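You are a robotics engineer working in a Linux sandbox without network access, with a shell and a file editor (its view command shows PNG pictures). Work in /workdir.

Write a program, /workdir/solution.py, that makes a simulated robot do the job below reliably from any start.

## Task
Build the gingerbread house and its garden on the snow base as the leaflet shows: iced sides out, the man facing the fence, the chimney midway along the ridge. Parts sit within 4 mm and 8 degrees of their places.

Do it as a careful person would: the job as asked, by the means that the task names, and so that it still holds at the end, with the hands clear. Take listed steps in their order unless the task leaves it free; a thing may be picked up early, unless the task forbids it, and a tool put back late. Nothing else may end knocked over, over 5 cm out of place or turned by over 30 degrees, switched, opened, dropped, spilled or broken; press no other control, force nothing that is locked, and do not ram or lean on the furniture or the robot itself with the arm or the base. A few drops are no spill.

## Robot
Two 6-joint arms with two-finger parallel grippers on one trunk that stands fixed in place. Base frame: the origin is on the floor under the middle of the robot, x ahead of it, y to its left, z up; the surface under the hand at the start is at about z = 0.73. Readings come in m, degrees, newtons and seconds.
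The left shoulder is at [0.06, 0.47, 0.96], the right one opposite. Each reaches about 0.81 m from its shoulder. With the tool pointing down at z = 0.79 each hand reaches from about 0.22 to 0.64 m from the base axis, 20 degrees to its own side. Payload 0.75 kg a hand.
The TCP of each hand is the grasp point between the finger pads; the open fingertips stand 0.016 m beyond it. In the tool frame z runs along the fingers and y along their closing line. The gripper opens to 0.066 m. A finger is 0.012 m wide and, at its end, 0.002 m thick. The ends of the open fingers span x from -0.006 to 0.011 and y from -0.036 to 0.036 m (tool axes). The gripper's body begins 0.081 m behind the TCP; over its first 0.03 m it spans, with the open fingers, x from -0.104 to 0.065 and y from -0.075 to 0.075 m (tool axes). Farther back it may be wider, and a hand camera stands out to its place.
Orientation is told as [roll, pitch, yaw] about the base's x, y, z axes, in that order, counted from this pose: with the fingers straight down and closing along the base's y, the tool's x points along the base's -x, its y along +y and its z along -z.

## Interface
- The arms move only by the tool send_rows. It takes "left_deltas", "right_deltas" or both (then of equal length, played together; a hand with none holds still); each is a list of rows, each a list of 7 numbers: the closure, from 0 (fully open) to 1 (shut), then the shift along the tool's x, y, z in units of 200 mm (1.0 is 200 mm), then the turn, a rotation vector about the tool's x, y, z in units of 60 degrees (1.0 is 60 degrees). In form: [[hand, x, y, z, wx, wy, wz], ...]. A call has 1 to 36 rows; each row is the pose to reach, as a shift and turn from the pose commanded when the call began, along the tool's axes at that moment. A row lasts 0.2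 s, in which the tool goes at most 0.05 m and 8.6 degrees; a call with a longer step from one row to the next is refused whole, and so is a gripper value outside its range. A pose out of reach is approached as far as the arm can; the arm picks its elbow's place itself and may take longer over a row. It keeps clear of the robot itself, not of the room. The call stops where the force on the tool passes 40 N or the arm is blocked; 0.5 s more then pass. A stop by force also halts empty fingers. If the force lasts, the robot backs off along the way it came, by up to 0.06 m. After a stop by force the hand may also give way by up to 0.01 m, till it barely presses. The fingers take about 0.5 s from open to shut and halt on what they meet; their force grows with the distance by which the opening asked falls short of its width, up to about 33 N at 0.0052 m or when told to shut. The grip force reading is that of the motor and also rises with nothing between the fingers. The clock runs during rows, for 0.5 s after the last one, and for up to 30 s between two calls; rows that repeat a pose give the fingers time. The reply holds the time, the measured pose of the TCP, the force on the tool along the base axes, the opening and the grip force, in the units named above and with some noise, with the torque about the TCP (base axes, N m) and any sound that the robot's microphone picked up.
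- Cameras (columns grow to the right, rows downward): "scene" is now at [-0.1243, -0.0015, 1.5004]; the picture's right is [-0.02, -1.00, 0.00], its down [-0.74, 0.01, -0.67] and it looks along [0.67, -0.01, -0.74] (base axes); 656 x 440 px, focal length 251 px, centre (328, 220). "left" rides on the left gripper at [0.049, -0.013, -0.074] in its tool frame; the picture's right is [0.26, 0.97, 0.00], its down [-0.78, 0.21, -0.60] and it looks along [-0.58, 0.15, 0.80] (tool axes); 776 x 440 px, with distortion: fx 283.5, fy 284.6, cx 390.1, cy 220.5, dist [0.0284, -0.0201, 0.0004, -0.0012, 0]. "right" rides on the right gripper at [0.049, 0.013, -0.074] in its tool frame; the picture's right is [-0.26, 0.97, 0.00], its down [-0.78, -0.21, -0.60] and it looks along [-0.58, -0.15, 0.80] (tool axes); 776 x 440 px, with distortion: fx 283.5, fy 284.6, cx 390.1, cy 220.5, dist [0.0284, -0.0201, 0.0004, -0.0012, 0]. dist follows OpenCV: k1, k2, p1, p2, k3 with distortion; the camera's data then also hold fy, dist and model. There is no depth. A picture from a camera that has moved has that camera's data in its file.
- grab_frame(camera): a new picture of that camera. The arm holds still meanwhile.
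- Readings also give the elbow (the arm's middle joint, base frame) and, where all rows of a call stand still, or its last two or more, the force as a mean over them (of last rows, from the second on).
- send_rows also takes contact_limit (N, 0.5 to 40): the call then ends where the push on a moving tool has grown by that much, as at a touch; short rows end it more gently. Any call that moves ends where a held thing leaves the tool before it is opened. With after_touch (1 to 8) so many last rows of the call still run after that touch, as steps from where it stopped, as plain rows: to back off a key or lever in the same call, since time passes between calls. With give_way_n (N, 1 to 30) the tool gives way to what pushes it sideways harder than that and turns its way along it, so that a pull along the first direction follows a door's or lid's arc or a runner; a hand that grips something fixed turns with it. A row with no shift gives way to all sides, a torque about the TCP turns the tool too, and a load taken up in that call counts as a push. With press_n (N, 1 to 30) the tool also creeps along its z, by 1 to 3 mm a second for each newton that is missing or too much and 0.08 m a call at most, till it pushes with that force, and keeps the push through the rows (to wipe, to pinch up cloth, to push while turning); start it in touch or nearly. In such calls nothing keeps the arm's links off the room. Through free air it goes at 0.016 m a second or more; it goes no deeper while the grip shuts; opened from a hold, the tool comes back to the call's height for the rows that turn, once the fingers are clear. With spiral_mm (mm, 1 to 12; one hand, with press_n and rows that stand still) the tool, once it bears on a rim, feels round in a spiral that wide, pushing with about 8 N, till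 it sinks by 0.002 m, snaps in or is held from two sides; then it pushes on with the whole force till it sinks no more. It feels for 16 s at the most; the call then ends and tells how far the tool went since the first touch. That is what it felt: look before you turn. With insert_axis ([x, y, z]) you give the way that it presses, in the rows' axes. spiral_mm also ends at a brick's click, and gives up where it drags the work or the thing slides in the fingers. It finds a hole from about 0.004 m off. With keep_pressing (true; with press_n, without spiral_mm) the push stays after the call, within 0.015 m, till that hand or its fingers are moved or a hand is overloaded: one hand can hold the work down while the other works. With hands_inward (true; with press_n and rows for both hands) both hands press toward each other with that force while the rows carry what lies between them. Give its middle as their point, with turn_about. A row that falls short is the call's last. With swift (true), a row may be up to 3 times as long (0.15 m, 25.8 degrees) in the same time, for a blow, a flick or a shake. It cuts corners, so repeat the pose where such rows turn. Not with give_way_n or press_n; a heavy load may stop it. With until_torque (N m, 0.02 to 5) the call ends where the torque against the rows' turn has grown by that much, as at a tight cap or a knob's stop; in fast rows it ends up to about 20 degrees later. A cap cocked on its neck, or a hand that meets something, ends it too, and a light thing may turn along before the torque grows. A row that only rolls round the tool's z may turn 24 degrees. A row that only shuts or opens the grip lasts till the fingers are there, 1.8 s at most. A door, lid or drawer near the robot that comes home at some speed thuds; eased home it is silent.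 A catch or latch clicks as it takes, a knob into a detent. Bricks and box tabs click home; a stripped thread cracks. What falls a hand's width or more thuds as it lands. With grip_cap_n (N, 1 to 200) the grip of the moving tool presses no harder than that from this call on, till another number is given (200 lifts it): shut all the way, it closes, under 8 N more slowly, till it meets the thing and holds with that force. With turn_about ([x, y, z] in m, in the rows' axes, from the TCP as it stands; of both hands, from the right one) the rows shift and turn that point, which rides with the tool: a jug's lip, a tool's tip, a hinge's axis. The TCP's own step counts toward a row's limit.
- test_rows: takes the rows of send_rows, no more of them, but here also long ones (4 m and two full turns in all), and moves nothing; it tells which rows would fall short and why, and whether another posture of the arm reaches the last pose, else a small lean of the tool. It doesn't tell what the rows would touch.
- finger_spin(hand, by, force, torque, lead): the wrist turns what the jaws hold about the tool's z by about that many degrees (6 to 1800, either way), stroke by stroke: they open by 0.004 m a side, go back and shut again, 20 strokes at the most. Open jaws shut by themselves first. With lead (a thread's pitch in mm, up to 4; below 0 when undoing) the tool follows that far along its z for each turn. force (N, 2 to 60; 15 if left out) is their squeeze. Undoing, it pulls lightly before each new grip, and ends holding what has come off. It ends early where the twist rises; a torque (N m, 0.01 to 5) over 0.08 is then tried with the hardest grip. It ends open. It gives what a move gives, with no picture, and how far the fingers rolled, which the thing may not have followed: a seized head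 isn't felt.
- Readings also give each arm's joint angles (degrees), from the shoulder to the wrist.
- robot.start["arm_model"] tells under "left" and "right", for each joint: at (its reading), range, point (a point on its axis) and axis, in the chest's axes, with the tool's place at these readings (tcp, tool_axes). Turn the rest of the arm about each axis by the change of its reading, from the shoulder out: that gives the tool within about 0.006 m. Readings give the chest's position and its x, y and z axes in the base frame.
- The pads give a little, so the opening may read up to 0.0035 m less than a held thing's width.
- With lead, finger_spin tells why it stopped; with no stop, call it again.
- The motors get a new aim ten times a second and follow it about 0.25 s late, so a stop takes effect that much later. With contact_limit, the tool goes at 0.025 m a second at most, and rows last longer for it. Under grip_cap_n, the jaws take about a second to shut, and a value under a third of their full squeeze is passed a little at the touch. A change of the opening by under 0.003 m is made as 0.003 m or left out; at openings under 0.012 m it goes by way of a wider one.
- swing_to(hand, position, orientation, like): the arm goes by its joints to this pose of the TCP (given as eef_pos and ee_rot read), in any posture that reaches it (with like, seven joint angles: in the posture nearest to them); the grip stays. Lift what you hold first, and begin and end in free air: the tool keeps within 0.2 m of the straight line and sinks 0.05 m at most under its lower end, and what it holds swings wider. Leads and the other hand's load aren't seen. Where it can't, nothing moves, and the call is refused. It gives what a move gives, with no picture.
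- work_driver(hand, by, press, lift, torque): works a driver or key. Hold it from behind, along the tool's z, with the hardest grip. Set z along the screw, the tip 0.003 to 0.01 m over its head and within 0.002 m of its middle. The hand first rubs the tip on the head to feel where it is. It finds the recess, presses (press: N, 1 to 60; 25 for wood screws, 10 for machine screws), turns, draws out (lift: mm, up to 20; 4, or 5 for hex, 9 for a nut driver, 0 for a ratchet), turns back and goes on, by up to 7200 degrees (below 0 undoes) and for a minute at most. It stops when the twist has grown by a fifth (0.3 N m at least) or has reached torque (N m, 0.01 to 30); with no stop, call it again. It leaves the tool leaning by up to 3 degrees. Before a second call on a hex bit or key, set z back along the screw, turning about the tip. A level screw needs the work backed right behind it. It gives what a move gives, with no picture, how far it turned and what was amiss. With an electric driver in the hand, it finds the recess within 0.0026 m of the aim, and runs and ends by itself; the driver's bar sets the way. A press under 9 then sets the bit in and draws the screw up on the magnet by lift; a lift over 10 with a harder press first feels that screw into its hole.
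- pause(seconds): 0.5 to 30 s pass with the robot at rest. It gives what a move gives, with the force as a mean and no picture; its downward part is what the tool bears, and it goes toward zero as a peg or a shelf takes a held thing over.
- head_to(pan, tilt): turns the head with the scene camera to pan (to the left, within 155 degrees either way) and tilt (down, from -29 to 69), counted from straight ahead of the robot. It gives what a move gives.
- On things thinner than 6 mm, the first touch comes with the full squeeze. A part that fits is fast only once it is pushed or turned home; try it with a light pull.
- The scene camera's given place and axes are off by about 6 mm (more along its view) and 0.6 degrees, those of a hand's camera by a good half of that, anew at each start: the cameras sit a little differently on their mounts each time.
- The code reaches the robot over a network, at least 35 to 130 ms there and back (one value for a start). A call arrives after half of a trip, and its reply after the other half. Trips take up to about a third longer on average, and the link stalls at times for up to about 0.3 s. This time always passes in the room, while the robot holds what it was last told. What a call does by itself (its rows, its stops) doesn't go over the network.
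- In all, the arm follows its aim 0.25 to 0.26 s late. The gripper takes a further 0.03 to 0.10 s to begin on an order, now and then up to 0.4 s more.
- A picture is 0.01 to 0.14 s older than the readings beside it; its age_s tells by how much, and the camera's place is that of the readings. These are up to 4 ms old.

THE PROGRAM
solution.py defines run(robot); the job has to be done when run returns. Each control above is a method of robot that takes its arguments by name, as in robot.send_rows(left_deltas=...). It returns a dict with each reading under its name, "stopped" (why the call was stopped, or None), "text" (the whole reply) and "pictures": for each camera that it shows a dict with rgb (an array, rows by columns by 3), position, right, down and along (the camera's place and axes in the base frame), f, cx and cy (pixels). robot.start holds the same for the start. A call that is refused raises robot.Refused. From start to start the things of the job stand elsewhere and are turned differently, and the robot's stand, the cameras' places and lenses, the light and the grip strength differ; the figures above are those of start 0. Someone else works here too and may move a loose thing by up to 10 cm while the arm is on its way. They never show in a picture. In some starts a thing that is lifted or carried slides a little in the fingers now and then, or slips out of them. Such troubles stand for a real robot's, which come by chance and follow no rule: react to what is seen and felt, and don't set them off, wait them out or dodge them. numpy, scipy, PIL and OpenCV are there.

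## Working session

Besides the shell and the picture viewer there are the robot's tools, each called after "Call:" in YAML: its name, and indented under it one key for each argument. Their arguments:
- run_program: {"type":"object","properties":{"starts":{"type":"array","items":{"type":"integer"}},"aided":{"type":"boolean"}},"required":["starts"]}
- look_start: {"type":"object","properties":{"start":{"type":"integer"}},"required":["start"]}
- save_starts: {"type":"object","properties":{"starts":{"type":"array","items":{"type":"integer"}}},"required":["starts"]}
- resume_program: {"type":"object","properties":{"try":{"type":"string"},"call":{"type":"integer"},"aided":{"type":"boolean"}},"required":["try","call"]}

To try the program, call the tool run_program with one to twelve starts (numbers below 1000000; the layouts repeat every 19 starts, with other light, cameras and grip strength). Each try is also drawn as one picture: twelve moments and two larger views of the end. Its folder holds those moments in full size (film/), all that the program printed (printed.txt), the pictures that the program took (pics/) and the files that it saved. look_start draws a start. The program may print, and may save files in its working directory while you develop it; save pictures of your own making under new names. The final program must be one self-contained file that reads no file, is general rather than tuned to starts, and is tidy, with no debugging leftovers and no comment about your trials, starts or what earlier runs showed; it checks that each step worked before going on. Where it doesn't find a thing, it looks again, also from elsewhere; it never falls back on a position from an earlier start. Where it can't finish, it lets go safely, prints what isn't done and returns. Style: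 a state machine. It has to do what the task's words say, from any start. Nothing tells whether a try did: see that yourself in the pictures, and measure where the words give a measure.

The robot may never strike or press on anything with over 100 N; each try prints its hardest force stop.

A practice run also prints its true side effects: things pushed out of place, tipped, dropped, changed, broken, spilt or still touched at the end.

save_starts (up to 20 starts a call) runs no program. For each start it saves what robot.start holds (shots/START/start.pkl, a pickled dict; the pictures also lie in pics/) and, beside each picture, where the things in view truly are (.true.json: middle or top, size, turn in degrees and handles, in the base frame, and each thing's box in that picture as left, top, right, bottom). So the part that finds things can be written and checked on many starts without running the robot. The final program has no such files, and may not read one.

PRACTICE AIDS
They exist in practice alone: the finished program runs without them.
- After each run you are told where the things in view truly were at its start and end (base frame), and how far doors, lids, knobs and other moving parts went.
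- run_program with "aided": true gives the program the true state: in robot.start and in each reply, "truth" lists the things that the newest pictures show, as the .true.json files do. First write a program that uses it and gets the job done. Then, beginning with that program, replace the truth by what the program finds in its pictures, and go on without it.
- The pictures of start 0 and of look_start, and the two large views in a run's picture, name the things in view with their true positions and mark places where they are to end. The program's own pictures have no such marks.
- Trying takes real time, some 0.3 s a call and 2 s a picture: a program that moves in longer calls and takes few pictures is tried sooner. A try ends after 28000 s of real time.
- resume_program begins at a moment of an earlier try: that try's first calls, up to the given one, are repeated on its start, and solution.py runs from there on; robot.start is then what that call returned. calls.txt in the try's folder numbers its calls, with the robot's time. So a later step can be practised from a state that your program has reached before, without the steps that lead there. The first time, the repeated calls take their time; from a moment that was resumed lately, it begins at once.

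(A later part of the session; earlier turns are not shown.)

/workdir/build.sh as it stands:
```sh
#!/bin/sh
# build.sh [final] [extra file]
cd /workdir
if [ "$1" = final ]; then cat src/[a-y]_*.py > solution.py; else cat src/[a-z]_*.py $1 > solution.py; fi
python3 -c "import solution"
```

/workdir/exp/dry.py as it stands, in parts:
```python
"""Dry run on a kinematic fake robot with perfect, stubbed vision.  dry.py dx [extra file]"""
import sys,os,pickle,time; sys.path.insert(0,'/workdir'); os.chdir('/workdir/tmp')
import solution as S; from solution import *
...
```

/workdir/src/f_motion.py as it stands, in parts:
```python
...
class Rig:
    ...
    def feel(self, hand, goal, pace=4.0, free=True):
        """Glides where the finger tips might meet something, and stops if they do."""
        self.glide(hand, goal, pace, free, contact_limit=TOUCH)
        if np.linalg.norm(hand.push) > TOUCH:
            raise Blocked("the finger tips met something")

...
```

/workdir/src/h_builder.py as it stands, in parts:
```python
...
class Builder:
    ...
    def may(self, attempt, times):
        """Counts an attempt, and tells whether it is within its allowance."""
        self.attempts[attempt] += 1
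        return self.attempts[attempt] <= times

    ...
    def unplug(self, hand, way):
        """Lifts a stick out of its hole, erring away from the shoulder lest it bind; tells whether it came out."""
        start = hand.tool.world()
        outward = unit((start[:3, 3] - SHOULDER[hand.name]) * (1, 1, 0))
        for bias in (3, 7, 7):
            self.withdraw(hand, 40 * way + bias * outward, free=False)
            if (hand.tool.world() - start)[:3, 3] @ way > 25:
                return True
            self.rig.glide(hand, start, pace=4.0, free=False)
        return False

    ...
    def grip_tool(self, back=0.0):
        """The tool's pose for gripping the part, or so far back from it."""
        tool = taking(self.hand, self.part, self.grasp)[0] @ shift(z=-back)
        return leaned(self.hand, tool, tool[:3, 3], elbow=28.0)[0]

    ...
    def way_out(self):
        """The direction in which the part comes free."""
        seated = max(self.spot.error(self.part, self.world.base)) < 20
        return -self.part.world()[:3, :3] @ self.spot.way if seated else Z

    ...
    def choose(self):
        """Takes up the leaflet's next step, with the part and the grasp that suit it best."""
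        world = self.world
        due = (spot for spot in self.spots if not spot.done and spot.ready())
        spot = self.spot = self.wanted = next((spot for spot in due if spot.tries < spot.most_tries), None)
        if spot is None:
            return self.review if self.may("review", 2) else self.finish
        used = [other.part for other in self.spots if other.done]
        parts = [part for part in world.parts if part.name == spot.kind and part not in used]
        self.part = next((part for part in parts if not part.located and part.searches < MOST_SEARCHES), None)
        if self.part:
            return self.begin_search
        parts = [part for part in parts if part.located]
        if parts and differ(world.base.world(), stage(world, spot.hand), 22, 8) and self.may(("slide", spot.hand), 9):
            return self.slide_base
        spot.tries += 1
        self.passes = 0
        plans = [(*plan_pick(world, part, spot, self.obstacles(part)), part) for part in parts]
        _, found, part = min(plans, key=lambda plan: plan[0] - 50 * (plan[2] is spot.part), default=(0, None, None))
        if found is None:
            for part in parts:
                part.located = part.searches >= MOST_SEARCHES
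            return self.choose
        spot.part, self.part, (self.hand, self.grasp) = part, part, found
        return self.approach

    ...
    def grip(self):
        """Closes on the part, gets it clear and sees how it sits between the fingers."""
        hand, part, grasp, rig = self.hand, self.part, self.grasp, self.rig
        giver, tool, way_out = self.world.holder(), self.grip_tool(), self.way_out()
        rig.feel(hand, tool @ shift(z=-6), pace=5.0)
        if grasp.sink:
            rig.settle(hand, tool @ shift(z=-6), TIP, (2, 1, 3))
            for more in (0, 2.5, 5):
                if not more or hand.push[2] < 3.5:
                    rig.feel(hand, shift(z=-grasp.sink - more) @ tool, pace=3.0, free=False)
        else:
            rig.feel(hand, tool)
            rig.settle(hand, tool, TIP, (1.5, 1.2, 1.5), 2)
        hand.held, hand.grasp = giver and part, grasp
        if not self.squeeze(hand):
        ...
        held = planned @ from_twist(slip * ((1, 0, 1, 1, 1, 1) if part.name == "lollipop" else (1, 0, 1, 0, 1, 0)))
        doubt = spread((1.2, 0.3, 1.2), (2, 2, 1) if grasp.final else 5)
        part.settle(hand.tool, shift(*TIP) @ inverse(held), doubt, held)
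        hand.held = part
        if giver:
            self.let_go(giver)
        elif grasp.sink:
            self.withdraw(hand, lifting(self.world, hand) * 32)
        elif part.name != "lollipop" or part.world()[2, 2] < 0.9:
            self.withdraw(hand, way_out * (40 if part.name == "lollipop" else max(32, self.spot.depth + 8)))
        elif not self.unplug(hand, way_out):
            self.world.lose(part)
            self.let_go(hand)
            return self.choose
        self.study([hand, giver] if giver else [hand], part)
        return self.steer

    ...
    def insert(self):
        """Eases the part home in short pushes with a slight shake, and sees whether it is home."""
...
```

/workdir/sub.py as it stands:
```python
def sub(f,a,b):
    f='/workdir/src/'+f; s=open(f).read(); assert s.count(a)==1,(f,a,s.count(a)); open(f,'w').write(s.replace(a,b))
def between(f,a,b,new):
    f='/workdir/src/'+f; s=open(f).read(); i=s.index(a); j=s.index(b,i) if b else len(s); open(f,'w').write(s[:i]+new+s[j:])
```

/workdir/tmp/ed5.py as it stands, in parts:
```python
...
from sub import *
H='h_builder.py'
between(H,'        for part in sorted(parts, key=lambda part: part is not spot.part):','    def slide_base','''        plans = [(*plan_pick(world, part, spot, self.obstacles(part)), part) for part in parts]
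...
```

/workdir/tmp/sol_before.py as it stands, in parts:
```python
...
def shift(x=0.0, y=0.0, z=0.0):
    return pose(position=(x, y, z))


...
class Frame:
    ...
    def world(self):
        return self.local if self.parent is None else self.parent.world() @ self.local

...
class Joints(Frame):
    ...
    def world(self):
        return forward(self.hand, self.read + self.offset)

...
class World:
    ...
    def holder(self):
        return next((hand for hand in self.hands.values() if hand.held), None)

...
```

```bash
cd /workdir && cp -r src old/src_063 && cat > tmp/e.py <<'E'
import sys; sys.path.insert(0,'/workdir')
from sub import sub
sub('h_builder.py','''        giver, tool, way_out = self.world.holder(), self.grip_tool(), self.way_out()
        rig.feel(hand, tool @ shift(z=-6), pace=5.0)
''','''        giver, tool, way_out = self.world.holder(), self.grip_tool(), self.way_out()
        plugged = part.name == "lollipop" and part.parent is not self.world.base and part.world()[2, 2] > 0.9
        rig.feel(hand, tool @ shift(z=-6), pace=5.0)
''')
sub('h_builder.py','''        elif part.name != "lollipop" or part.world()[2, 2] < 0.9:
''','''        elif not plugged:
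''')
sub('h_builder.py','''Lifts a stick out of its hole, erring away''','''Lifts a stick out of the block, erring away''')
sub('h_builder.py','''self.may("review", 2)''','''self.may("review", 4)''')
E
python3 tmp/e.py && awk 'length>120' src/[a-h]*.py; ./build.sh && timeout 550 python3 exp/dry.py 0 -117 1 2>&1 | tail -5
```

```text
NOTES 479 hand lolli
OFF [] calls 582 t 771.1999999999998 real 33 cpu 37
```

Call:
run_program:
  starts: [355,356,357,358,359,360,361,363,366,367,369,370]

```text
start 355: the program ran to its end; ended at 1175 s after 820 calls; force stops 0; side effects: none; picture: runs/064_start355/film.png
truly, at the start (base frame, m): snow base middle [0.366, -0.037, 0.746], turned 178.0 degrees; gingerbread side wall middle [0.307, 0.335, 0.776], turned -90.0 degrees; gingerbread side wall middle [0.359, 0.335, 0.776], turned -90.0 degrees; gingerbread front gable middle [0.567, 0.335, 0.797], turned -90.0 degrees; gingerbread back gable middle [0.515, 0.335, 0.797], turned -90.0 degrees; gingerbread roof panel middle [0.411, 0.335, 0.784], turned -90.0 degrees; gingerbread roof panel middle [0.463, 0.335, 0.784], turned -90.0 degrees; gingerbread chimney middle [0.517, -0.325, 0.773], turned -90.0 degrees; forked tree half middle [0.382, -0.235, 0.771], turned -90.0 degrees; pointed tree half middle [0.447, -0.235, 0.774], turned -90.0 degrees; forked tree half middle [0.382, -0.325, 0.771], turned -90.0 degrees; pointed tree half middle [0.447, -0.325, 0.774], turned -90.0 degrees; gingerbread fence middle [0.317, -0.231, 0.76], turned -90.0 degrees; gingerbread fence middle [0.317, -0.329, 0.76], turned -90.0 degrees; gingerbread man middle [0.512, -0.223, 0.771], turned -90.0 degrees; red lollipop middle [0.594, -0.324, 0.772],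 turned 41.0 degrees
truly, at the end (base frame, m): snow base middle [0.432, -0.001, 0.746], turned -41.0 degrees; gingerbread side wall middle [0.489, -0.005, 0.782], turned 49.0 degrees; gingerbread side wall middle [0.421, 0.054, 0.782], turned -131.0 degrees; gingerbread front gable middle [0.429, -0.005, 0.813], turned -41.0 degrees; gingerbread back gable middle [0.482, 0.055, 0.813], turned 139.0 degrees; gingerbread roof panel middle [0.429, 0.049, 0.841], turned -131.0 degrees; gingerbread roof panel middle [0.482, 0.001, 0.841], turned 49.0 degrees; gingerbread chimney middle [0.455, 0.025, 0.89], turned -41.0 degrees; forked tree half middle [0.484, -0.099, 0.776], turned -41.0 degrees; pointed tree half middle [0.484, -0.099, 0.79], turned 49.0 degrees; forked tree half middle [0.328, 0.035, 0.776], turned -41.0 degrees; pointed tree half middle [0.328, 0.036, 0.79], turned -130.0 degrees; gingerbread fence middle [0.413, -0.109, 0.765], turned -41.0 degrees; gingerbread fence middle [0.328, -0.038, 0.765], turned -40.0 degrees; gingerbread man middle [0.371, -0.017, 0.777], turned -41.0 degrees; red lollipop middle [0.395, 0.122, 0.777], turned 118.0 degrees
NOTES 550 right loll j0 BAD; 616 left lolli j0 BAD; 713 left lolli j0 BAD
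OFF [] calls 820 t 1175.0 real 2066 cpu 158

start 356: the program ran to its end; ended at 1473 s after 861 calls; force stops 0; side effects: none; picture: runs/064_start356/film.png
truly, at the start (base frame, m): snow base middle [0.464, 0.005, 0.746], turned 27.0 degrees; gingerbread side wall middle [0.357, 0.335, 0.776], turned -90.0 degrees; gingerbread side wall middle [0.409, 0.335, 0.776], turned -90.0 degrees; gingerbread front gable middle [0.617, 0.335, 0.797], turned -90.0 degrees; gingerbread back gable middle [0.565, 0.335, 0.797], turned -90.0 degrees; gingerbread roof panel middle [0.461, 0.335, 0.784], turned -90.0 degrees; gingerbread roof panel middle [0.513, 0.335, 0.784], turned -90.0 degrees; gingerbread chimney middle [0.567, -0.325, 0.773], turned -90.0 degrees; forked tree half middle [0.432, -0.235, 0.771], turned -90.0 degrees; pointed tree half middle [0.497, -0.235, 0.774], turned -90.0 degrees; forked tree half middle [0.432, -0.325, 0.771], turned -90.0 degrees; pointed tree half middle [0.497, -0.325, 0.774], turned -90.0 degrees; gingerbread fence middle [0.367, -0.231, 0.76], turned -90.0 degrees; gingerbread fence middle [0.367, -0.329, 0.76], turned -90.0 degrees; gingerbread man middle [0.562, -0.223, 0.771], turned -90.0 degrees; red lollipop middle [0.613, -0.341, 0.752], turned 71.0 degrees
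truly, at the end (base frame, m): snow base middle [0.428, -0.005, 0.746], turned -40.0 degrees; gingerbread side wall middle [0.416, 0.051, 0.782], turned -131.0 degrees; gingerbread side wall middle [0.485, -0.007, 0.782], turned 49.0 degrees; gingerbread front gable middle [0.424, -0.008, 0.813], turned -41.0 degrees; gingerbread back gable middle [0.476, 0.053, 0.813], turned 139.0 degrees; gingerbread roof panel middle [0.477, -0.001, 0.841], turned 49.0 degrees; gingerbread roof panel middle [0.422, 0.046, 0.841], turned -131.0 degrees; gingerbread chimney middle [0.449, 0.022, 0.89], turned -41.0 degrees; forked tree half middle [0.323, 0.03, 0.776], turned -40.0 degrees; pointed tree half middle [0.479, -0.101, 0.79], turned -130.0 degrees; forked tree half middle [0.479, -0.101, 0.776], turned -40.0 degrees; pointed tree half middle [0.324, 0.03, 0.79], turned -130.0 degrees; gingerbread fence middle [0.409, -0.113, 0.765], turned -40.0 degrees; gingerbread fence middle [0.324, -0.041, 0.765], turned -40.0 degrees; gingerbread man middle [0.367, -0.022, 0.777], turned -40.0 degrees; red lollipop middle [0.39, 0.118, 0.777], turned -122.0 degrees
NOTES 247 note roof; 267 pres roof; 272 pres roof; 277 hand roof; 292 pres roof; 300 pres roof; 305 hand roof; 319 pres roof; 408 surv None; 747 hand lolli
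OFF [] calls 861 t 1472.4 real 2302 cpu 199

start 357: the program ran to its end; ended at 1127 s after 700 calls; force stops 0; side effects: none; picture: runs/064_start357/film.png
truly, at the start (base frame, m): snow base middle [0.401, 0.109, 0.746], turned -90.0 degrees; gingerbread side wall middle [0.257, 0.335, 0.776], turned -90.0 degrees; gingerbread side wall middle [0.309, 0.335, 0.776], turned -90.0 degrees; gingerbread front gable middle [0.517, 0.335, 0.797], turned -90.0 degrees; gingerbread back gable middle [0.465, 0.335, 0.797], turned -90.0 degrees; gingerbread roof panel middle [0.361, 0.335, 0.784], turned -90.0 degrees; gingerbread roof panel middle [0.413, 0.335, 0.784], turned -90.0 degrees; gingerbread chimney middle [0.467, -0.325, 0.773], turned -90.0 degrees; forked tree half middle [0.332, -0.235, 0.771], turned -90.0 degrees; pointed tree half middle [0.397, -0.235, 0.774], turned -90.0 degrees; forked tree half middle [0.332, -0.325, 0.771], turned -90.0 degrees; pointed tree half middle [0.397, -0.325, 0.774], turned -90.0 degrees; gingerbread fence middle [0.267, -0.231, 0.76], turned -90.0 degrees; gingerbread fence middle [0.267, -0.329, 0.76], turned -90.0 degrees; gingerbread man middle [0.462, -0.223, 0.771], turned -90.0 degrees; red lollipop middle [0.514, -0.342, 0.749], turned 13.0 degrees
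truly, at the end (base frame, m): snow base middle [0.435, 0.005, 0.746], turned -39.0 degrees; gingerbread side wall middle [0.491, 0.003, 0.782], turned 50.0 degrees; gingerbread side wall middle [0.422, 0.061, 0.782], turned -130.0 degrees; gingerbread front gable middle [0.431, 0.001, 0.813], turned -39.0 degrees; gingerbread back gable middle [0.482, 0.063, 0.813], turned 141.0 degrees; gingerbread roof panel middle [0.429, 0.056, 0.841], turned -130.0 degrees; gingerbread roof panel middle [0.485, 0.01, 0.841], turned 50.0 degrees; gingerbread chimney middle [0.457, 0.033, 0.89], turned 140.0 degrees; forked tree half middle [0.489, -0.091, 0.776], turned 140.0 degrees; pointed tree half middle [0.489, -0.09, 0.79], turned -129.0 degrees; forked tree half middle [0.331, 0.039, 0.776], turned -39.0 degrees; pointed tree half middle [0.331, 0.039, 0.79], turned -128.0 degrees; gingerbread fence middle [0.331, -0.033, 0.765], turned -39.0 degrees; gingerbread fence middle [0.418, -0.104, 0.765], turned -39.0 degrees; gingerbread man middle [0.373, -0.012, 0.777], turned -40.0 degrees; red lollipop middle [0.563, -0.009, 0.777], turned 131.0 degrees
NOTES 491 hand lolli; 505 hand lolli; 565 hand lolli; 580 hand lolli
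OFF [] calls 700 t 1126.7 real 1782 cpu 154

start 358: the program ran to its end; ended at 1222 s after 790 calls; force stops 0; side effects: none; picture: runs/064_start358/film.png
truly, at the start (base frame, m): snow base middle [0.419, 0.002, 0.746], turned -128.0 degrees; gingerbread side wall middle [0.356, 0.334, 0.776], turned -90.0 degrees; gingerbread side wall middle [0.408, 0.334, 0.776], turned -90.0 degrees; gingerbread front gable middle [0.616, 0.335, 0.797], turned -90.0 degrees; gingerbread back gable middle [0.564, 0.335, 0.797], turned -90.0 degrees; gingerbread roof panel middle [0.46, 0.334, 0.784], turned -90.0 degrees; gingerbread roof panel middle [0.512, 0.335, 0.784], turned -90.0 degrees; gingerbread chimney middle [0.569, -0.325, 0.773], turned -90.0 degrees; forked tree half middle [0.433, -0.236, 0.771], turned -90.0 degrees; pointed tree half middle [0.498, -0.236, 0.774], turned -90.0 degrees; forked tree half middle [0.434, -0.326, 0.771], turned -90.0 degrees; pointed tree half middle [0.499, -0.326, 0.774], turned -90.0 degrees; gingerbread fence middle [0.368, -0.232, 0.76], turned -90.0 degrees; gingerbread fence middle [0.369, -0.33, 0.76], turned -90.0 degrees; gingerbread man middle [0.563, -0.223, 0.771], turned -90.0 degrees; red lollipop middle [0.649, -0.311, 0.759], turned 86.0 degrees
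truly, at the end (base frame, m): snow base middle [0.424, 0.004, 0.746], turned -39.0 degrees; gingerbread side wall middle [0.481, 0.003, 0.782], turned 51.0 degrees; gingerbread side wall middle [0.411, 0.059, 0.782], turned -129.0 degrees; gingerbread front gable middle [0.42, 0.0, 0.813], turned -39.0 degrees; gingerbread back gable middle [0.47, 0.062, 0.813], turned 141.0 degrees; gingerbread roof panel middle [0.473, 0.009, 0.841], turned 51.0 degrees; gingerbread roof panel middle [0.417, 0.054, 0.841], turned -129.0 degrees; gingerbread chimney middle [0.445, 0.031, 0.89], turned -39.0 degrees; forked tree half middle [0.478, -0.092, 0.776], turned 141.0 degrees; pointed tree half middle [0.319, 0.037, 0.79], turned 51.0 degrees; forked tree half middle [0.319, 0.037, 0.776], turned -39.0 degrees; pointed tree half middle [0.478, -0.093, 0.79], turned -129.0 degrees; gingerbread fence middle [0.408, -0.105, 0.765], turned -39.0 degrees; gingerbread fence middle [0.321, -0.035, 0.765], turned -39.0 degrees; gingerbread man middle [0.363, -0.015, 0.777], turned -39.0 degrees; red lollipop middle [0.552, -0.009, 0.777], turned 10.0 degrees
NOTES 253 right roof j1 BAD; 253 pres roof; 594 hand lolli; 609 hand lolli; 658 left lolli j0 BAD; 754 left fence j3
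OFF [] calls 790 t 1221.7 real 2019 cpu 158

start 359: the program ran to its end; ended at 1363 s after 862 calls; force stops 0; side effects: none; picture: runs/064_start359/film.png
truly, at the start (base frame, m): snow base middle [0.42, -0.001, 0.746], turned -113.0 degrees; gingerbread side wall middle [0.307, 0.335, 0.776], turned -90.0 degrees; gingerbread side wall middle [0.359, 0.335, 0.776], turned -90.0 degrees; gingerbread front gable middle [0.567, 0.335, 0.797], turned -90.0 degrees; gingerbread back gable middle [0.515, 0.335, 0.797], turned -90.0 degrees; gingerbread roof panel middle [0.411, 0.335, 0.784], turned -90.0 degrees; gingerbread roof panel middle [0.463, 0.335, 0.784], turned -90.0 degrees; gingerbread chimney middle [0.517, -0.325, 0.773], turned -90.0 degrees; forked tree half middle [0.382, -0.235, 0.771], turned -90.0 degrees; pointed tree half middle [0.447, -0.235, 0.774], turned -90.0 degrees; forked tree half middle [0.382, -0.325, 0.771], turned -90.0 degrees; pointed tree half middle [0.447, -0.325, 0.774], turned -90.0 degrees; gingerbread fence middle [0.317, -0.231, 0.76], turned -90.0 degrees; gingerbread fence middle [0.317, -0.329, 0.76], turned -90.0 degrees; gingerbread man middle [0.512, -0.223, 0.771], turned -90.0 degrees; red lollipop middle [0.593, -0.341, 0.741], turned 118.0 degrees
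truly, at the end (base frame, m): snow base middle [0.43, -0.001, 0.746], turned -40.0 degrees; gingerbread side wall middle [0.486, -0.003, 0.782], turned 49.0 degrees; gingerbread side wall middle [0.418, 0.055, 0.782], turned -131.0 degrees; gingerbread front gable middle [0.426, -0.004, 0.813], turned -41.0 degrees; gingerbread back gable middle [0.478, 0.056, 0.813], turned 139.0 degrees; gingerbread roof panel middle [0.479, 0.002, 0.841], turned 49.0 degrees; gingerbread roof panel middle [0.425, 0.05, 0.841], turned -131.0 degrees; gingerbread chimney middle [0.452, 0.026, 0.89], turned -41.0 degrees; forked tree half middle [0.481, -0.097, 0.776], turned -40.0 degrees; pointed tree half middle [0.326, 0.035, 0.79], turned 51.0 degrees; forked tree half middle [0.326, 0.035, 0.776], turned -40.0 degrees; pointed tree half middle [0.481, -0.097, 0.79], turned -130.0 degrees; gingerbread fence middle [0.412, -0.109, 0.765], turned -41.0 degrees; gingerbread fence middle [0.326, -0.037, 0.765], turned -40.0 degrees; gingerbread man middle [0.369, -0.017, 0.777], turned -40.0 degrees; red lollipop middle [0.394, 0.122, 0.777], turned -167.0 degrees
NOTES 255 right roof j2 BAD; 255 pres roof; 532 hand lolli; 591 left lolli j0 BAD; 636 right loll j0 BAD; 675 right loll j0 BAD; 752 hand lolli
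OFF [] calls 862 t 1362.6 real 2245 cpu 198

start 360: the program ran to its end; ended at 1240 s after 807 calls; force stops 0; side effects: none; picture: runs/064_start360/film.png
truly, at the start (base frame, m): snow base middle [0.451, 0.016, 0.746], turned -172.0 degrees; gingerbread side wall middle [0.357, 0.335, 0.776], turned -90.0 degrees; gingerbread side wall middle [0.409, 0.335, 0.776], turned -90.0 degrees; gingerbread front gable middle [0.617, 0.335, 0.797], turned -90.0 degrees; gingerbread back gable middle [0.565, 0.335, 0.797], turned -90.0 degrees; gingerbread roof panel middle [0.461, 0.335, 0.784], turned -90.0 degrees; gingerbread roof panel middle [0.513, 0.335, 0.784], turned -90.0 degrees; gingerbread chimney middle [0.567, -0.325, 0.773], turned -90.0 degrees; forked tree half middle [0.432, -0.235, 0.771], turned -90.0 degrees; pointed tree half middle [0.497, -0.235, 0.774], turned -90.0 degrees; forked tree half middle [0.432, -0.325, 0.771], turned -90.0 degrees; pointed tree half middle [0.497, -0.325, 0.774], turned -90.0 degrees; gingerbread fence middle [0.367, -0.231, 0.76], turned -90.0 degrees; gingerbread fence middle [0.367, -0.329, 0.76], turned -90.0 degrees; gingerbread man middle [0.562, -0.223, 0.771], turned -90.0 degrees; red lollipop middle [0.629, -0.315, 0.772], turned -90.0 degrees
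truly, at the end (base frame, m): snow base middle [0.426, 0.001, 0.746], turned -38.0 degrees; gingerbread side wall middle [0.412, 0.057, 0.782], turned -128.0 degrees; gingerbread side wall middle [0.483, 0.001, 0.782], turned 52.0 degrees; gingerbread front gable middle [0.423, -0.002, 0.813], turned -38.0 degrees; gingerbread back gable middle [0.472, 0.061, 0.813], turned 142.0 degrees; gingerbread roof panel middle [0.476, 0.007, 0.841], turned 52.0 degrees; gingerbread roof panel middle [0.419, 0.053, 0.841], turned -128.0 degrees; gingerbread chimney middle [0.448, 0.03, 0.89], turned -38.0 degrees; forked tree half middle [0.483, -0.094, 0.776], turned 142.0 degrees; pointed tree half middle [0.322, 0.033, 0.79], turned -128.0 degrees; forked tree half middle [0.322, 0.032, 0.776], turned -38.0 degrees; pointed tree half middle [0.483, -0.093, 0.79], turned 53.0 degrees; gingerbread fence middle [0.324, -0.04, 0.765], turned -38.0 degrees; gingerbread fence middle [0.413, -0.108, 0.765], turned -38.0 degrees; gingerbread man middle [0.365, -0.018, 0.777], turned -38.0 degrees; red lollipop middle [0.554, -0.01, 0.777], turned -133.0 degrees
NOTES 431 note point; 586 right loll j0 BAD; 646 right loll j0 BAD
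OFF [] calls 807 t 1239.5 real 2120 cpu 158

start 361: the program ran to its end; ended at 4374 s after 3209 calls; force stops 0; side effects: house pop broken; house pop is still touched; picture: runs/064_start361/film.png
truly, at the start (base frame, m): snow base middle [0.443, 0.009, 0.746], turned 50.0 degrees; gingerbread side wall middle [0.357, 0.335, 0.776], turned -90.0 degrees; gingerbread side wall middle [0.409, 0.335, 0.776], turned -90.0 degrees; gingerbread front gable middle [0.617, 0.335, 0.797], turned -90.0 degrees; gingerbread back gable middle [0.565, 0.335, 0.797], turned -90.0 degrees; gingerbread roof panel middle [0.461, 0.335, 0.784], turned -90.0 degrees; gingerbread roof panel middle [0.513, 0.335, 0.784], turned -90.0 degrees; gingerbread chimney middle [0.567, -0.325, 0.773], turned -89.0 degrees; forked tree half middle [0.432, -0.235, 0.771], turned -90.0 degrees; pointed tree half middle [0.497, -0.235, 0.774], turned -90.0 degrees; forked tree half middle [0.432, -0.325, 0.771], turned -90.0 degrees; pointed tree half middle [0.497, -0.325, 0.774], turned -90.0 degrees; gingerbread fence middle [0.367, -0.231, 0.76], turned -90.0 degrees; gingerbread fence middle [0.367, -0.329, 0.76], turned -90.0 degrees; gingerbread man middle [0.562, -0.223, 0.771], turned -90.0 degrees; red lollipop middle [0.603, -0.312, 0.754], turned -153.0 degrees
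truly, at the end (base frame, m): snow base middle [0.429, -0.002, 0.746], turned -40.0 degrees; gingerbread side wall middle [0.486, -0.004, 0.782], turned 50.0 degrees; gingerbread side wall middle [0.417, 0.054, 0.782], turned -130.0 degrees; gingerbread front gable middle [0.425, -0.006, 0.814], turned -40.0 degrees; gingerbread back gable middle [0.476, 0.056, 0.813], turned 140.0 degrees; gingerbread roof panel middle [0.479, 0.002, 0.841], turned 50.0 degrees; gingerbread roof panel middle [0.424, 0.049, 0.841], turned -130.0 degrees; gingerbread chimney middle [0.535, -0.069, 0.77], turned 152.0 degrees; forked tree half middle [0.325, 0.032, 0.776], turned -40.0 degrees; pointed tree half middle [0.483, -0.098, 0.79], turned -130.0 degrees; forked tree half middle [0.482, -0.098, 0.776], turned 140.0 degrees; pointed tree half middle [0.325, 0.032, 0.79], turned -129.0 degrees; gingerbread fence middle [0.412, -0.111, 0.765], turned -40.0 degrees; gingerbread fence middle [0.325, -0.039, 0.765], turned -40.0 degrees; gingerbread man middle [0.368, -0.019, 0.777], turned -38.0 degrees; red lollipop middle [0.556, -0.018, 0.784], turned 75.0 degrees
NOTES 1704 left lolli j0 BAD; 1770 left lolli j0 BAD; 1827 left lolli j0 BAD; 1848 hand lolli; 1862 hand lolli; 1939 left lolli j0 BAD; 1980 left lolli j0 BAD; 2021 left lolli j0 BAD; 2058 left lolli j0 BAD; 2140 left lolli j0 BAD; 2162 hand lolli; 2211 set_ lolli; 2234 hand lolli; 2284 left lolli j0 BAD; 2319 left lolli j0 BAD; 2358 left lolli j0 BAD; 2394 left lolli j0 BAD; 2417 hand lolli; 2642 set_ lolli; 2736 left lolli j0 BAD; 2779 left lolli j0 BAD; 2824 left lolli j0 BAD; 2872 no view of the place; 2988 hand man; 3068 right loll j0 BAD; 3101 right loll j0 BAD; 3143 right loll j0 BAD; 3186 right loll j0 BAD; 3208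 not done: chimney; 3208 not done: right lollipop; 3208 not done: left lollipop
OFF [] calls 3209 t 4374.0 real 7769 cpu 604

start 363: the program ran to its end; ended at 1026 s after 702 calls; force stops 0; side effects: none; picture: runs/064_start363/film.png
truly, at the start (base frame, m): snow base middle [0.449, -0.002, 0.746], turned -117.0 degrees; gingerbread side wall middle [0.357, 0.335, 0.776], turned -90.0 degrees; gingerbread side wall middle [0.409, 0.335, 0.776], turned -90.0 degrees; gingerbread front gable middle [0.617, 0.335, 0.797], turned -90.0 degrees; gingerbread back gable middle [0.565, 0.335, 0.797], turned -90.0 degrees; gingerbread roof panel middle [0.461, 0.335, 0.784], turned -90.0 degrees; gingerbread roof panel middle [0.513, 0.335, 0.784], turned -90.0 degrees; gingerbread chimney middle [0.567, -0.325, 0.773], turned -90.0 degrees; forked tree half middle [0.432, -0.235, 0.771], turned -90.0 degrees; pointed tree half middle [0.497, -0.235, 0.774], turned -90.0 degrees; forked tree half middle [0.432, -0.325, 0.771], turned -90.0 degrees; pointed tree half middle [0.497, -0.325, 0.774], turned -90.0 degrees; gingerbread fence middle [0.367, -0.231, 0.76], turned -90.0 degrees; gingerbread fence middle [0.367, -0.329, 0.76], turned -90.0 degrees; gingerbread man middle [0.562, -0.223, 0.771], turned -90.0 degrees; red lollipop middle [0.629, -0.315, 0.772], turned -90.0 degrees
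truly, at the end (base frame, m): snow base middle [0.426, 0.003, 0.746], turned -39.0 degrees; gingerbread side wall middle [0.483, 0.002, 0.782], turned 51.0 degrees; gingerbread side wall middle [0.413, 0.059, 0.782], turned -129.0 degrees; gingerbread front gable middle [0.423, 0.001, 0.813], turned -39.0 degrees; gingerbread back gable middle [0.473, 0.062, 0.813], turned 141.0 degrees; gingerbread roof panel middle [0.42, 0.055, 0.841], turned -129.0 degrees; gingerbread roof panel middle [0.476, 0.008, 0.841], turned 51.0 degrees; gingerbread chimney middle [0.448, 0.032, 0.89], turned -39.0 degrees; forked tree half middle [0.323, 0.036, 0.776], turned -39.0 degrees; pointed tree half middle [0.479, -0.092, 0.79], turned -130.0 degrees; forked tree half middle [0.479, -0.092, 0.776], turned -39.0 degrees; pointed tree half middle [0.323, 0.037, 0.79], turned -129.0 degrees; gingerbread fence middle [0.409, -0.105, 0.765], turned -39.0 degrees; gingerbread fence middle [0.323, -0.035, 0.765], turned -39.0 degrees; gingerbread man middle [0.366, -0.015, 0.777], turned -39.0 degrees; red lollipop middle [0.387, 0.126, 0.777], turned -62.0 degrees
NOTES 591 left lolli j0 BAD
OFF [] calls 702 t 1026.0 real 1706 cpu 130

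start 366: the program ran to its end; ended at 1183 s after 747 calls; force stops 0; side effects: none; picture: runs/064_start366/film.png
truly, at the start (base frame, m): snow base middle [0.412, -0.055, 0.746], turned 6.0 degrees; gingerbread side wall middle [0.357, 0.335, 0.776], turned -90.0 degrees; gingerbread side wall middle [0.409, 0.335, 0.776], turned -90.0 degrees; gingerbread front gable middle [0.617, 0.335, 0.797], turned -90.0 degrees; gingerbread back gable middle [0.565, 0.335, 0.797], turned -90.0 degrees; gingerbread roof panel middle [0.461, 0.335, 0.784], turned -90.0 degrees; gingerbread roof panel middle [0.513, 0.335, 0.784], turned -90.0 degrees; gingerbread chimney middle [0.567, -0.325, 0.773], turned -90.0 degrees; forked tree half middle [0.432, -0.235, 0.771], turned -90.0 degrees; pointed tree half middle [0.497, -0.235, 0.774], turned -90.0 degrees; forked tree half middle [0.432, -0.325, 0.771], turned -90.0 degrees; pointed tree half middle [0.497, -0.325, 0.774], turned -90.0 degrees; gingerbread fence middle [0.367, -0.231, 0.76], turned -90.0 degrees; gingerbread fence middle [0.367, -0.329, 0.76], turned -90.0 degrees; gingerbread man middle [0.562, -0.223, 0.771], turned -90.0 degrees; red lollipop middle [0.629, -0.315, 0.772], turned -90.0 degrees
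truly, at the end (base frame, m): snow base middle [0.424, 0.0, 0.746], turned -40.0 degrees; gingerbread side wall middle [0.481, -0.002, 0.782], turned 50.0 degrees; gingerbread side wall middle [0.413, 0.056, 0.782], turned -130.0 degrees; gingerbread front gable middle [0.421, -0.003, 0.813], turned -40.0 degrees; gingerbread back gable middle [0.473, 0.058, 0.813], turned 140.0 degrees; gingerbread roof panel middle [0.474, 0.004, 0.841], turned 50.0 degrees; gingerbread roof panel middle [0.42, 0.052, 0.841], turned -130.0 degrees; gingerbread chimney middle [0.447, 0.027, 0.89], turned -40.0 degrees; forked tree half middle [0.475, -0.096, 0.776], turned 139.0 degrees; pointed tree half middle [0.476, -0.096, 0.79], turned 49.0 degrees; forked tree half middle [0.321, 0.036, 0.776], turned -41.0 degrees; pointed tree half middle [0.321, 0.035, 0.79], turned -131.0 degrees; gingerbread fence middle [0.32, -0.035, 0.765], turned -40.0 degrees; gingerbread fence middle [0.405, -0.108, 0.765], turned -41.0 degrees; gingerbread man middle [0.363, -0.016, 0.777], turned -41.0 degrees; red lollipop middle [0.551, -0.017, 0.777], turned -117.0 degrees
NOTES 542 hand lolli; 597 left lolli j0 BAD; 684 left fence j3; 737 right fenc j3
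OFF [] calls 747 t 1182.7 real 2001 cpu 150

start 367: the program ran to its end; ended at 1136 s after 708 calls; force stops 0; side effects: none; picture: runs/064_start367/film.png
truly, at the start (base frame, m): snow base middle [0.371, 0.117, 0.746], turned -88.0 degrees; gingerbread side wall middle [0.357, 0.335, 0.776], turned -90.0 degrees; gingerbread side wall middle [0.409, 0.335, 0.776], turned -90.0 degrees; gingerbread front gable middle [0.617, 0.335, 0.797], turned -90.0 degrees; gingerbread back gable middle [0.565, 0.335, 0.797], turned -90.0 degrees; gingerbread roof panel middle [0.461, 0.335, 0.784], turned -90.0 degrees; gingerbread roof panel middle [0.513, 0.335, 0.784], turned -90.0 degrees; gingerbread chimney middle [0.567, -0.325, 0.773], turned -90.0 degrees; forked tree half middle [0.432, -0.235, 0.771], turned -90.0 degrees; pointed tree half middle [0.497, -0.235, 0.774], turned -90.0 degrees; forked tree half middle [0.432, -0.325, 0.771], turned -90.0 degrees; pointed tree half middle [0.497, -0.325, 0.774], turned -90.0 degrees; gingerbread fence middle [0.367, -0.231, 0.76], turned -90.0 degrees; gingerbread fence middle [0.367, -0.329, 0.76], turned -90.0 degrees; gingerbread man middle [0.562, -0.223, 0.771], turned -90.0 degrees; red lollipop middle [0.629, -0.315, 0.772], turned -90.0 degrees
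truly, at the end (base frame, m): snow base middle [0.429, -0.003, 0.746], turned -39.0 degrees; gingerbread side wall middle [0.415, 0.052, 0.782], turned -129.0 degrees; gingerbread side wall middle [0.485, -0.004, 0.782], turned 51.0 degrees; gingerbread front gable middle [0.425, -0.006, 0.813], turned -39.0 degrees; gingerbread back gable middle [0.475, 0.056, 0.813], turned 141.0 degrees; gingerbread roof panel middle [0.422, 0.047, 0.841], turned -129.0 degrees; gingerbread roof panel middle [0.478, 0.002, 0.841], turned 51.0 degrees; gingerbread chimney middle [0.45, 0.024, 0.89], turned -39.0 degrees; forked tree half middle [0.325, 0.029, 0.776], turned 141.0 degrees; pointed tree half middle [0.484, -0.097, 0.79], turned -128.0 degrees; forked tree half middle [0.483, -0.098, 0.776], turned 142.0 degrees; pointed tree half middle [0.324, 0.029, 0.79], turned -129.0 degrees; gingerbread fence middle [0.413, -0.112, 0.765], turned -39.0 degrees; gingerbread fence middle [0.326, -0.042, 0.765], turned -39.0 degrees; gingerbread man middle [0.369, -0.022, 0.777], turned -39.0 degrees; red lollipop middle [0.557, -0.016, 0.777], turned -19.0 degrees
NOTES 235 right roof j1 BAD; 235 pres roof; 534 hand lolli; 549 hand lolli; 601 left lolli j0 BAD
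OFF [] calls 708 t 1135.6 real 1838 cpu 148

start 369: the program ran to its end; ended at 1475 s after 997 calls; force stops 0; side effects: none; picture: runs/064_start369/film.png
truly, at the start (base frame, m): snow base middle [0.489, 0.014, 0.746], turned -22.0 degrees; gingerbread side wall middle [0.357, 0.335, 0.776], turned -90.0 degrees; gingerbread side wall middle [0.409, 0.335, 0.776], turned -90.0 degrees; gingerbread front gable middle [0.617, 0.335, 0.797], turned -90.0 degrees; gingerbread back gable middle [0.565, 0.335, 0.797], turned -90.0 degrees; gingerbread roof panel middle [0.461, 0.335, 0.784], turned -90.0 degrees; gingerbread roof panel middle [0.513, 0.335, 0.784], turned -90.0 degrees; gingerbread chimney middle [0.567, -0.325, 0.773], turned -90.0 degrees; forked tree half middle [0.432, -0.235, 0.771], turned -90.0 degrees; pointed tree half middle [0.497, -0.235, 0.774], turned -90.0 degrees; forked tree half middle [0.432, -0.325, 0.771], turned -90.0 degrees; pointed tree half middle [0.497, -0.325, 0.774], turned -90.0 degrees; gingerbread fence middle [0.367, -0.231, 0.76], turned -90.0 degrees; gingerbread fence middle [0.367, -0.329, 0.76], turned -90.0 degrees; gingerbread man middle [0.562, -0.223, 0.771], turned -90.0 degrees; red lollipop middle [0.629, -0.315, 0.772], turned -90.0 degrees
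truly, at the end (base frame, m): snow base middle [0.431, 0.006, 0.746], turned -38.0 degrees; gingerbread side wall middle [0.417, 0.061, 0.782], turned -129.0 degrees; gingerbread side wall middle [0.488, 0.005, 0.782], turned 51.0 degrees; gingerbread front gable middle [0.427, 0.002, 0.813], turned -39.0 degrees; gingerbread back gable middle [0.478, 0.065, 0.813], turned 141.0 degrees; gingerbread roof panel middle [0.48, 0.01, 0.841], turned 51.0 degrees; gingerbread roof panel middle [0.424, 0.056, 0.841], turned -129.0 degrees; gingerbread chimney middle [0.452, 0.033, 0.89], turned -39.0 degrees; forked tree half middle [0.326, 0.037, 0.776], turned 142.0 degrees; pointed tree half middle [0.486, -0.09, 0.79], turned -129.0 degrees; forked tree half middle [0.486, -0.089, 0.776], turned 141.0 degrees; pointed tree half middle [0.325, 0.037, 0.79], turned -128.0 degrees; gingerbread fence middle [0.328, -0.034, 0.765], turned -38.0 degrees; gingerbread fence middle [0.416, -0.103, 0.765], turned -38.0 degrees; gingerbread man middle [0.371, -0.013, 0.777], turned -38.0 degrees; red lollipop middle [0.39, 0.128, 0.777], turned 45.0 degrees
NOTES 545 right loll j0 BAD; 622 left lolli j0 BAD; 848 set_ lolli; 957 left fence j3
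OFF [] calls 997 t 1474.5 real 2590 cpu 193

start 370: the program ran to its end; ended at 1146 s after 711 calls; force stops 0; side effects: none; picture: runs/064_start370/film.png
truly, at the start (base frame, m): snow base middle [0.5, 0.067, 0.746], turned 6.0 degrees; gingerbread side wall middle [0.357, 0.335, 0.776], turned -90.0 degrees; gingerbread side wall middle [0.409, 0.335, 0.776], turned -90.0 degrees; gingerbread front gable middle [0.617, 0.335, 0.797], turned -90.0 degrees; gingerbread back gable middle [0.565, 0.335, 0.797], turned -90.0 degrees; gingerbread roof panel middle [0.461, 0.335, 0.784], turned -90.0 degrees; gingerbread roof panel middle [0.513, 0.335, 0.784], turned -90.0 degrees; gingerbread chimney middle [0.567, -0.325, 0.773], turned -90.0 degrees; forked tree half middle [0.432, -0.235, 0.771], turned -90.0 degrees; pointed tree half middle [0.497, -0.235, 0.774], turned -90.0 degrees; forked tree half middle [0.432, -0.325, 0.771], turned -90.0 degrees; pointed tree half middle [0.497, -0.325, 0.774], turned -90.0 degrees; gingerbread fence middle [0.367, -0.231, 0.76], turned -90.0 degrees; gingerbread fence middle [0.367, -0.329, 0.76], turned -90.0 degrees; gingerbread man middle [0.562, -0.223, 0.771], turned -90.0 degrees; red lollipop middle [0.649, -0.316, 0.759], turned 101.0 degrees
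truly, at the end (base frame, m): snow base middle [0.43, 0.003, 0.746], turned -38.0 degrees; gingerbread side wall middle [0.487, 0.003, 0.782], turned 52.0 degrees; gingerbread side wall middle [0.416, 0.059, 0.782], turned -128.0 degrees; gingerbread front gable middle [0.427, 0.0, 0.813], turned -38.0 degrees; gingerbread back gable middle [0.476, 0.063, 0.813], turned 142.0 degrees; gingerbread roof panel middle [0.479, 0.009, 0.841], turned 52.0 degrees; gingerbread roof panel middle [0.423, 0.055, 0.841], turned -128.0 degrees; gingerbread chimney middle [0.451, 0.032, 0.89], turned -38.0 degrees; forked tree half middle [0.486, -0.09, 0.776], turned -38.0 degrees; pointed tree half middle [0.325, 0.036, 0.79], turned -128.0 degrees; forked tree half middle [0.325, 0.035, 0.776], turned -38.0 degrees; pointed tree half middle [0.486, -0.09, 0.79], turned -129.0 degrees; gingerbread fence middle [0.416, -0.105, 0.765], turned -38.0 degrees; gingerbread fence middle [0.328, -0.037, 0.765], turned -38.0 degrees; gingerbread man middle [0.37, -0.016, 0.777], turned -38.0 degrees; red lollipop middle [0.558, -0.007, 0.777], turned 176.0 degrees
NOTES 284 right roof j1 BAD; 284 pres roof; 574 hand lolli
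OFF [] calls 711 t 1146.2 real 1891 cpu 153
```

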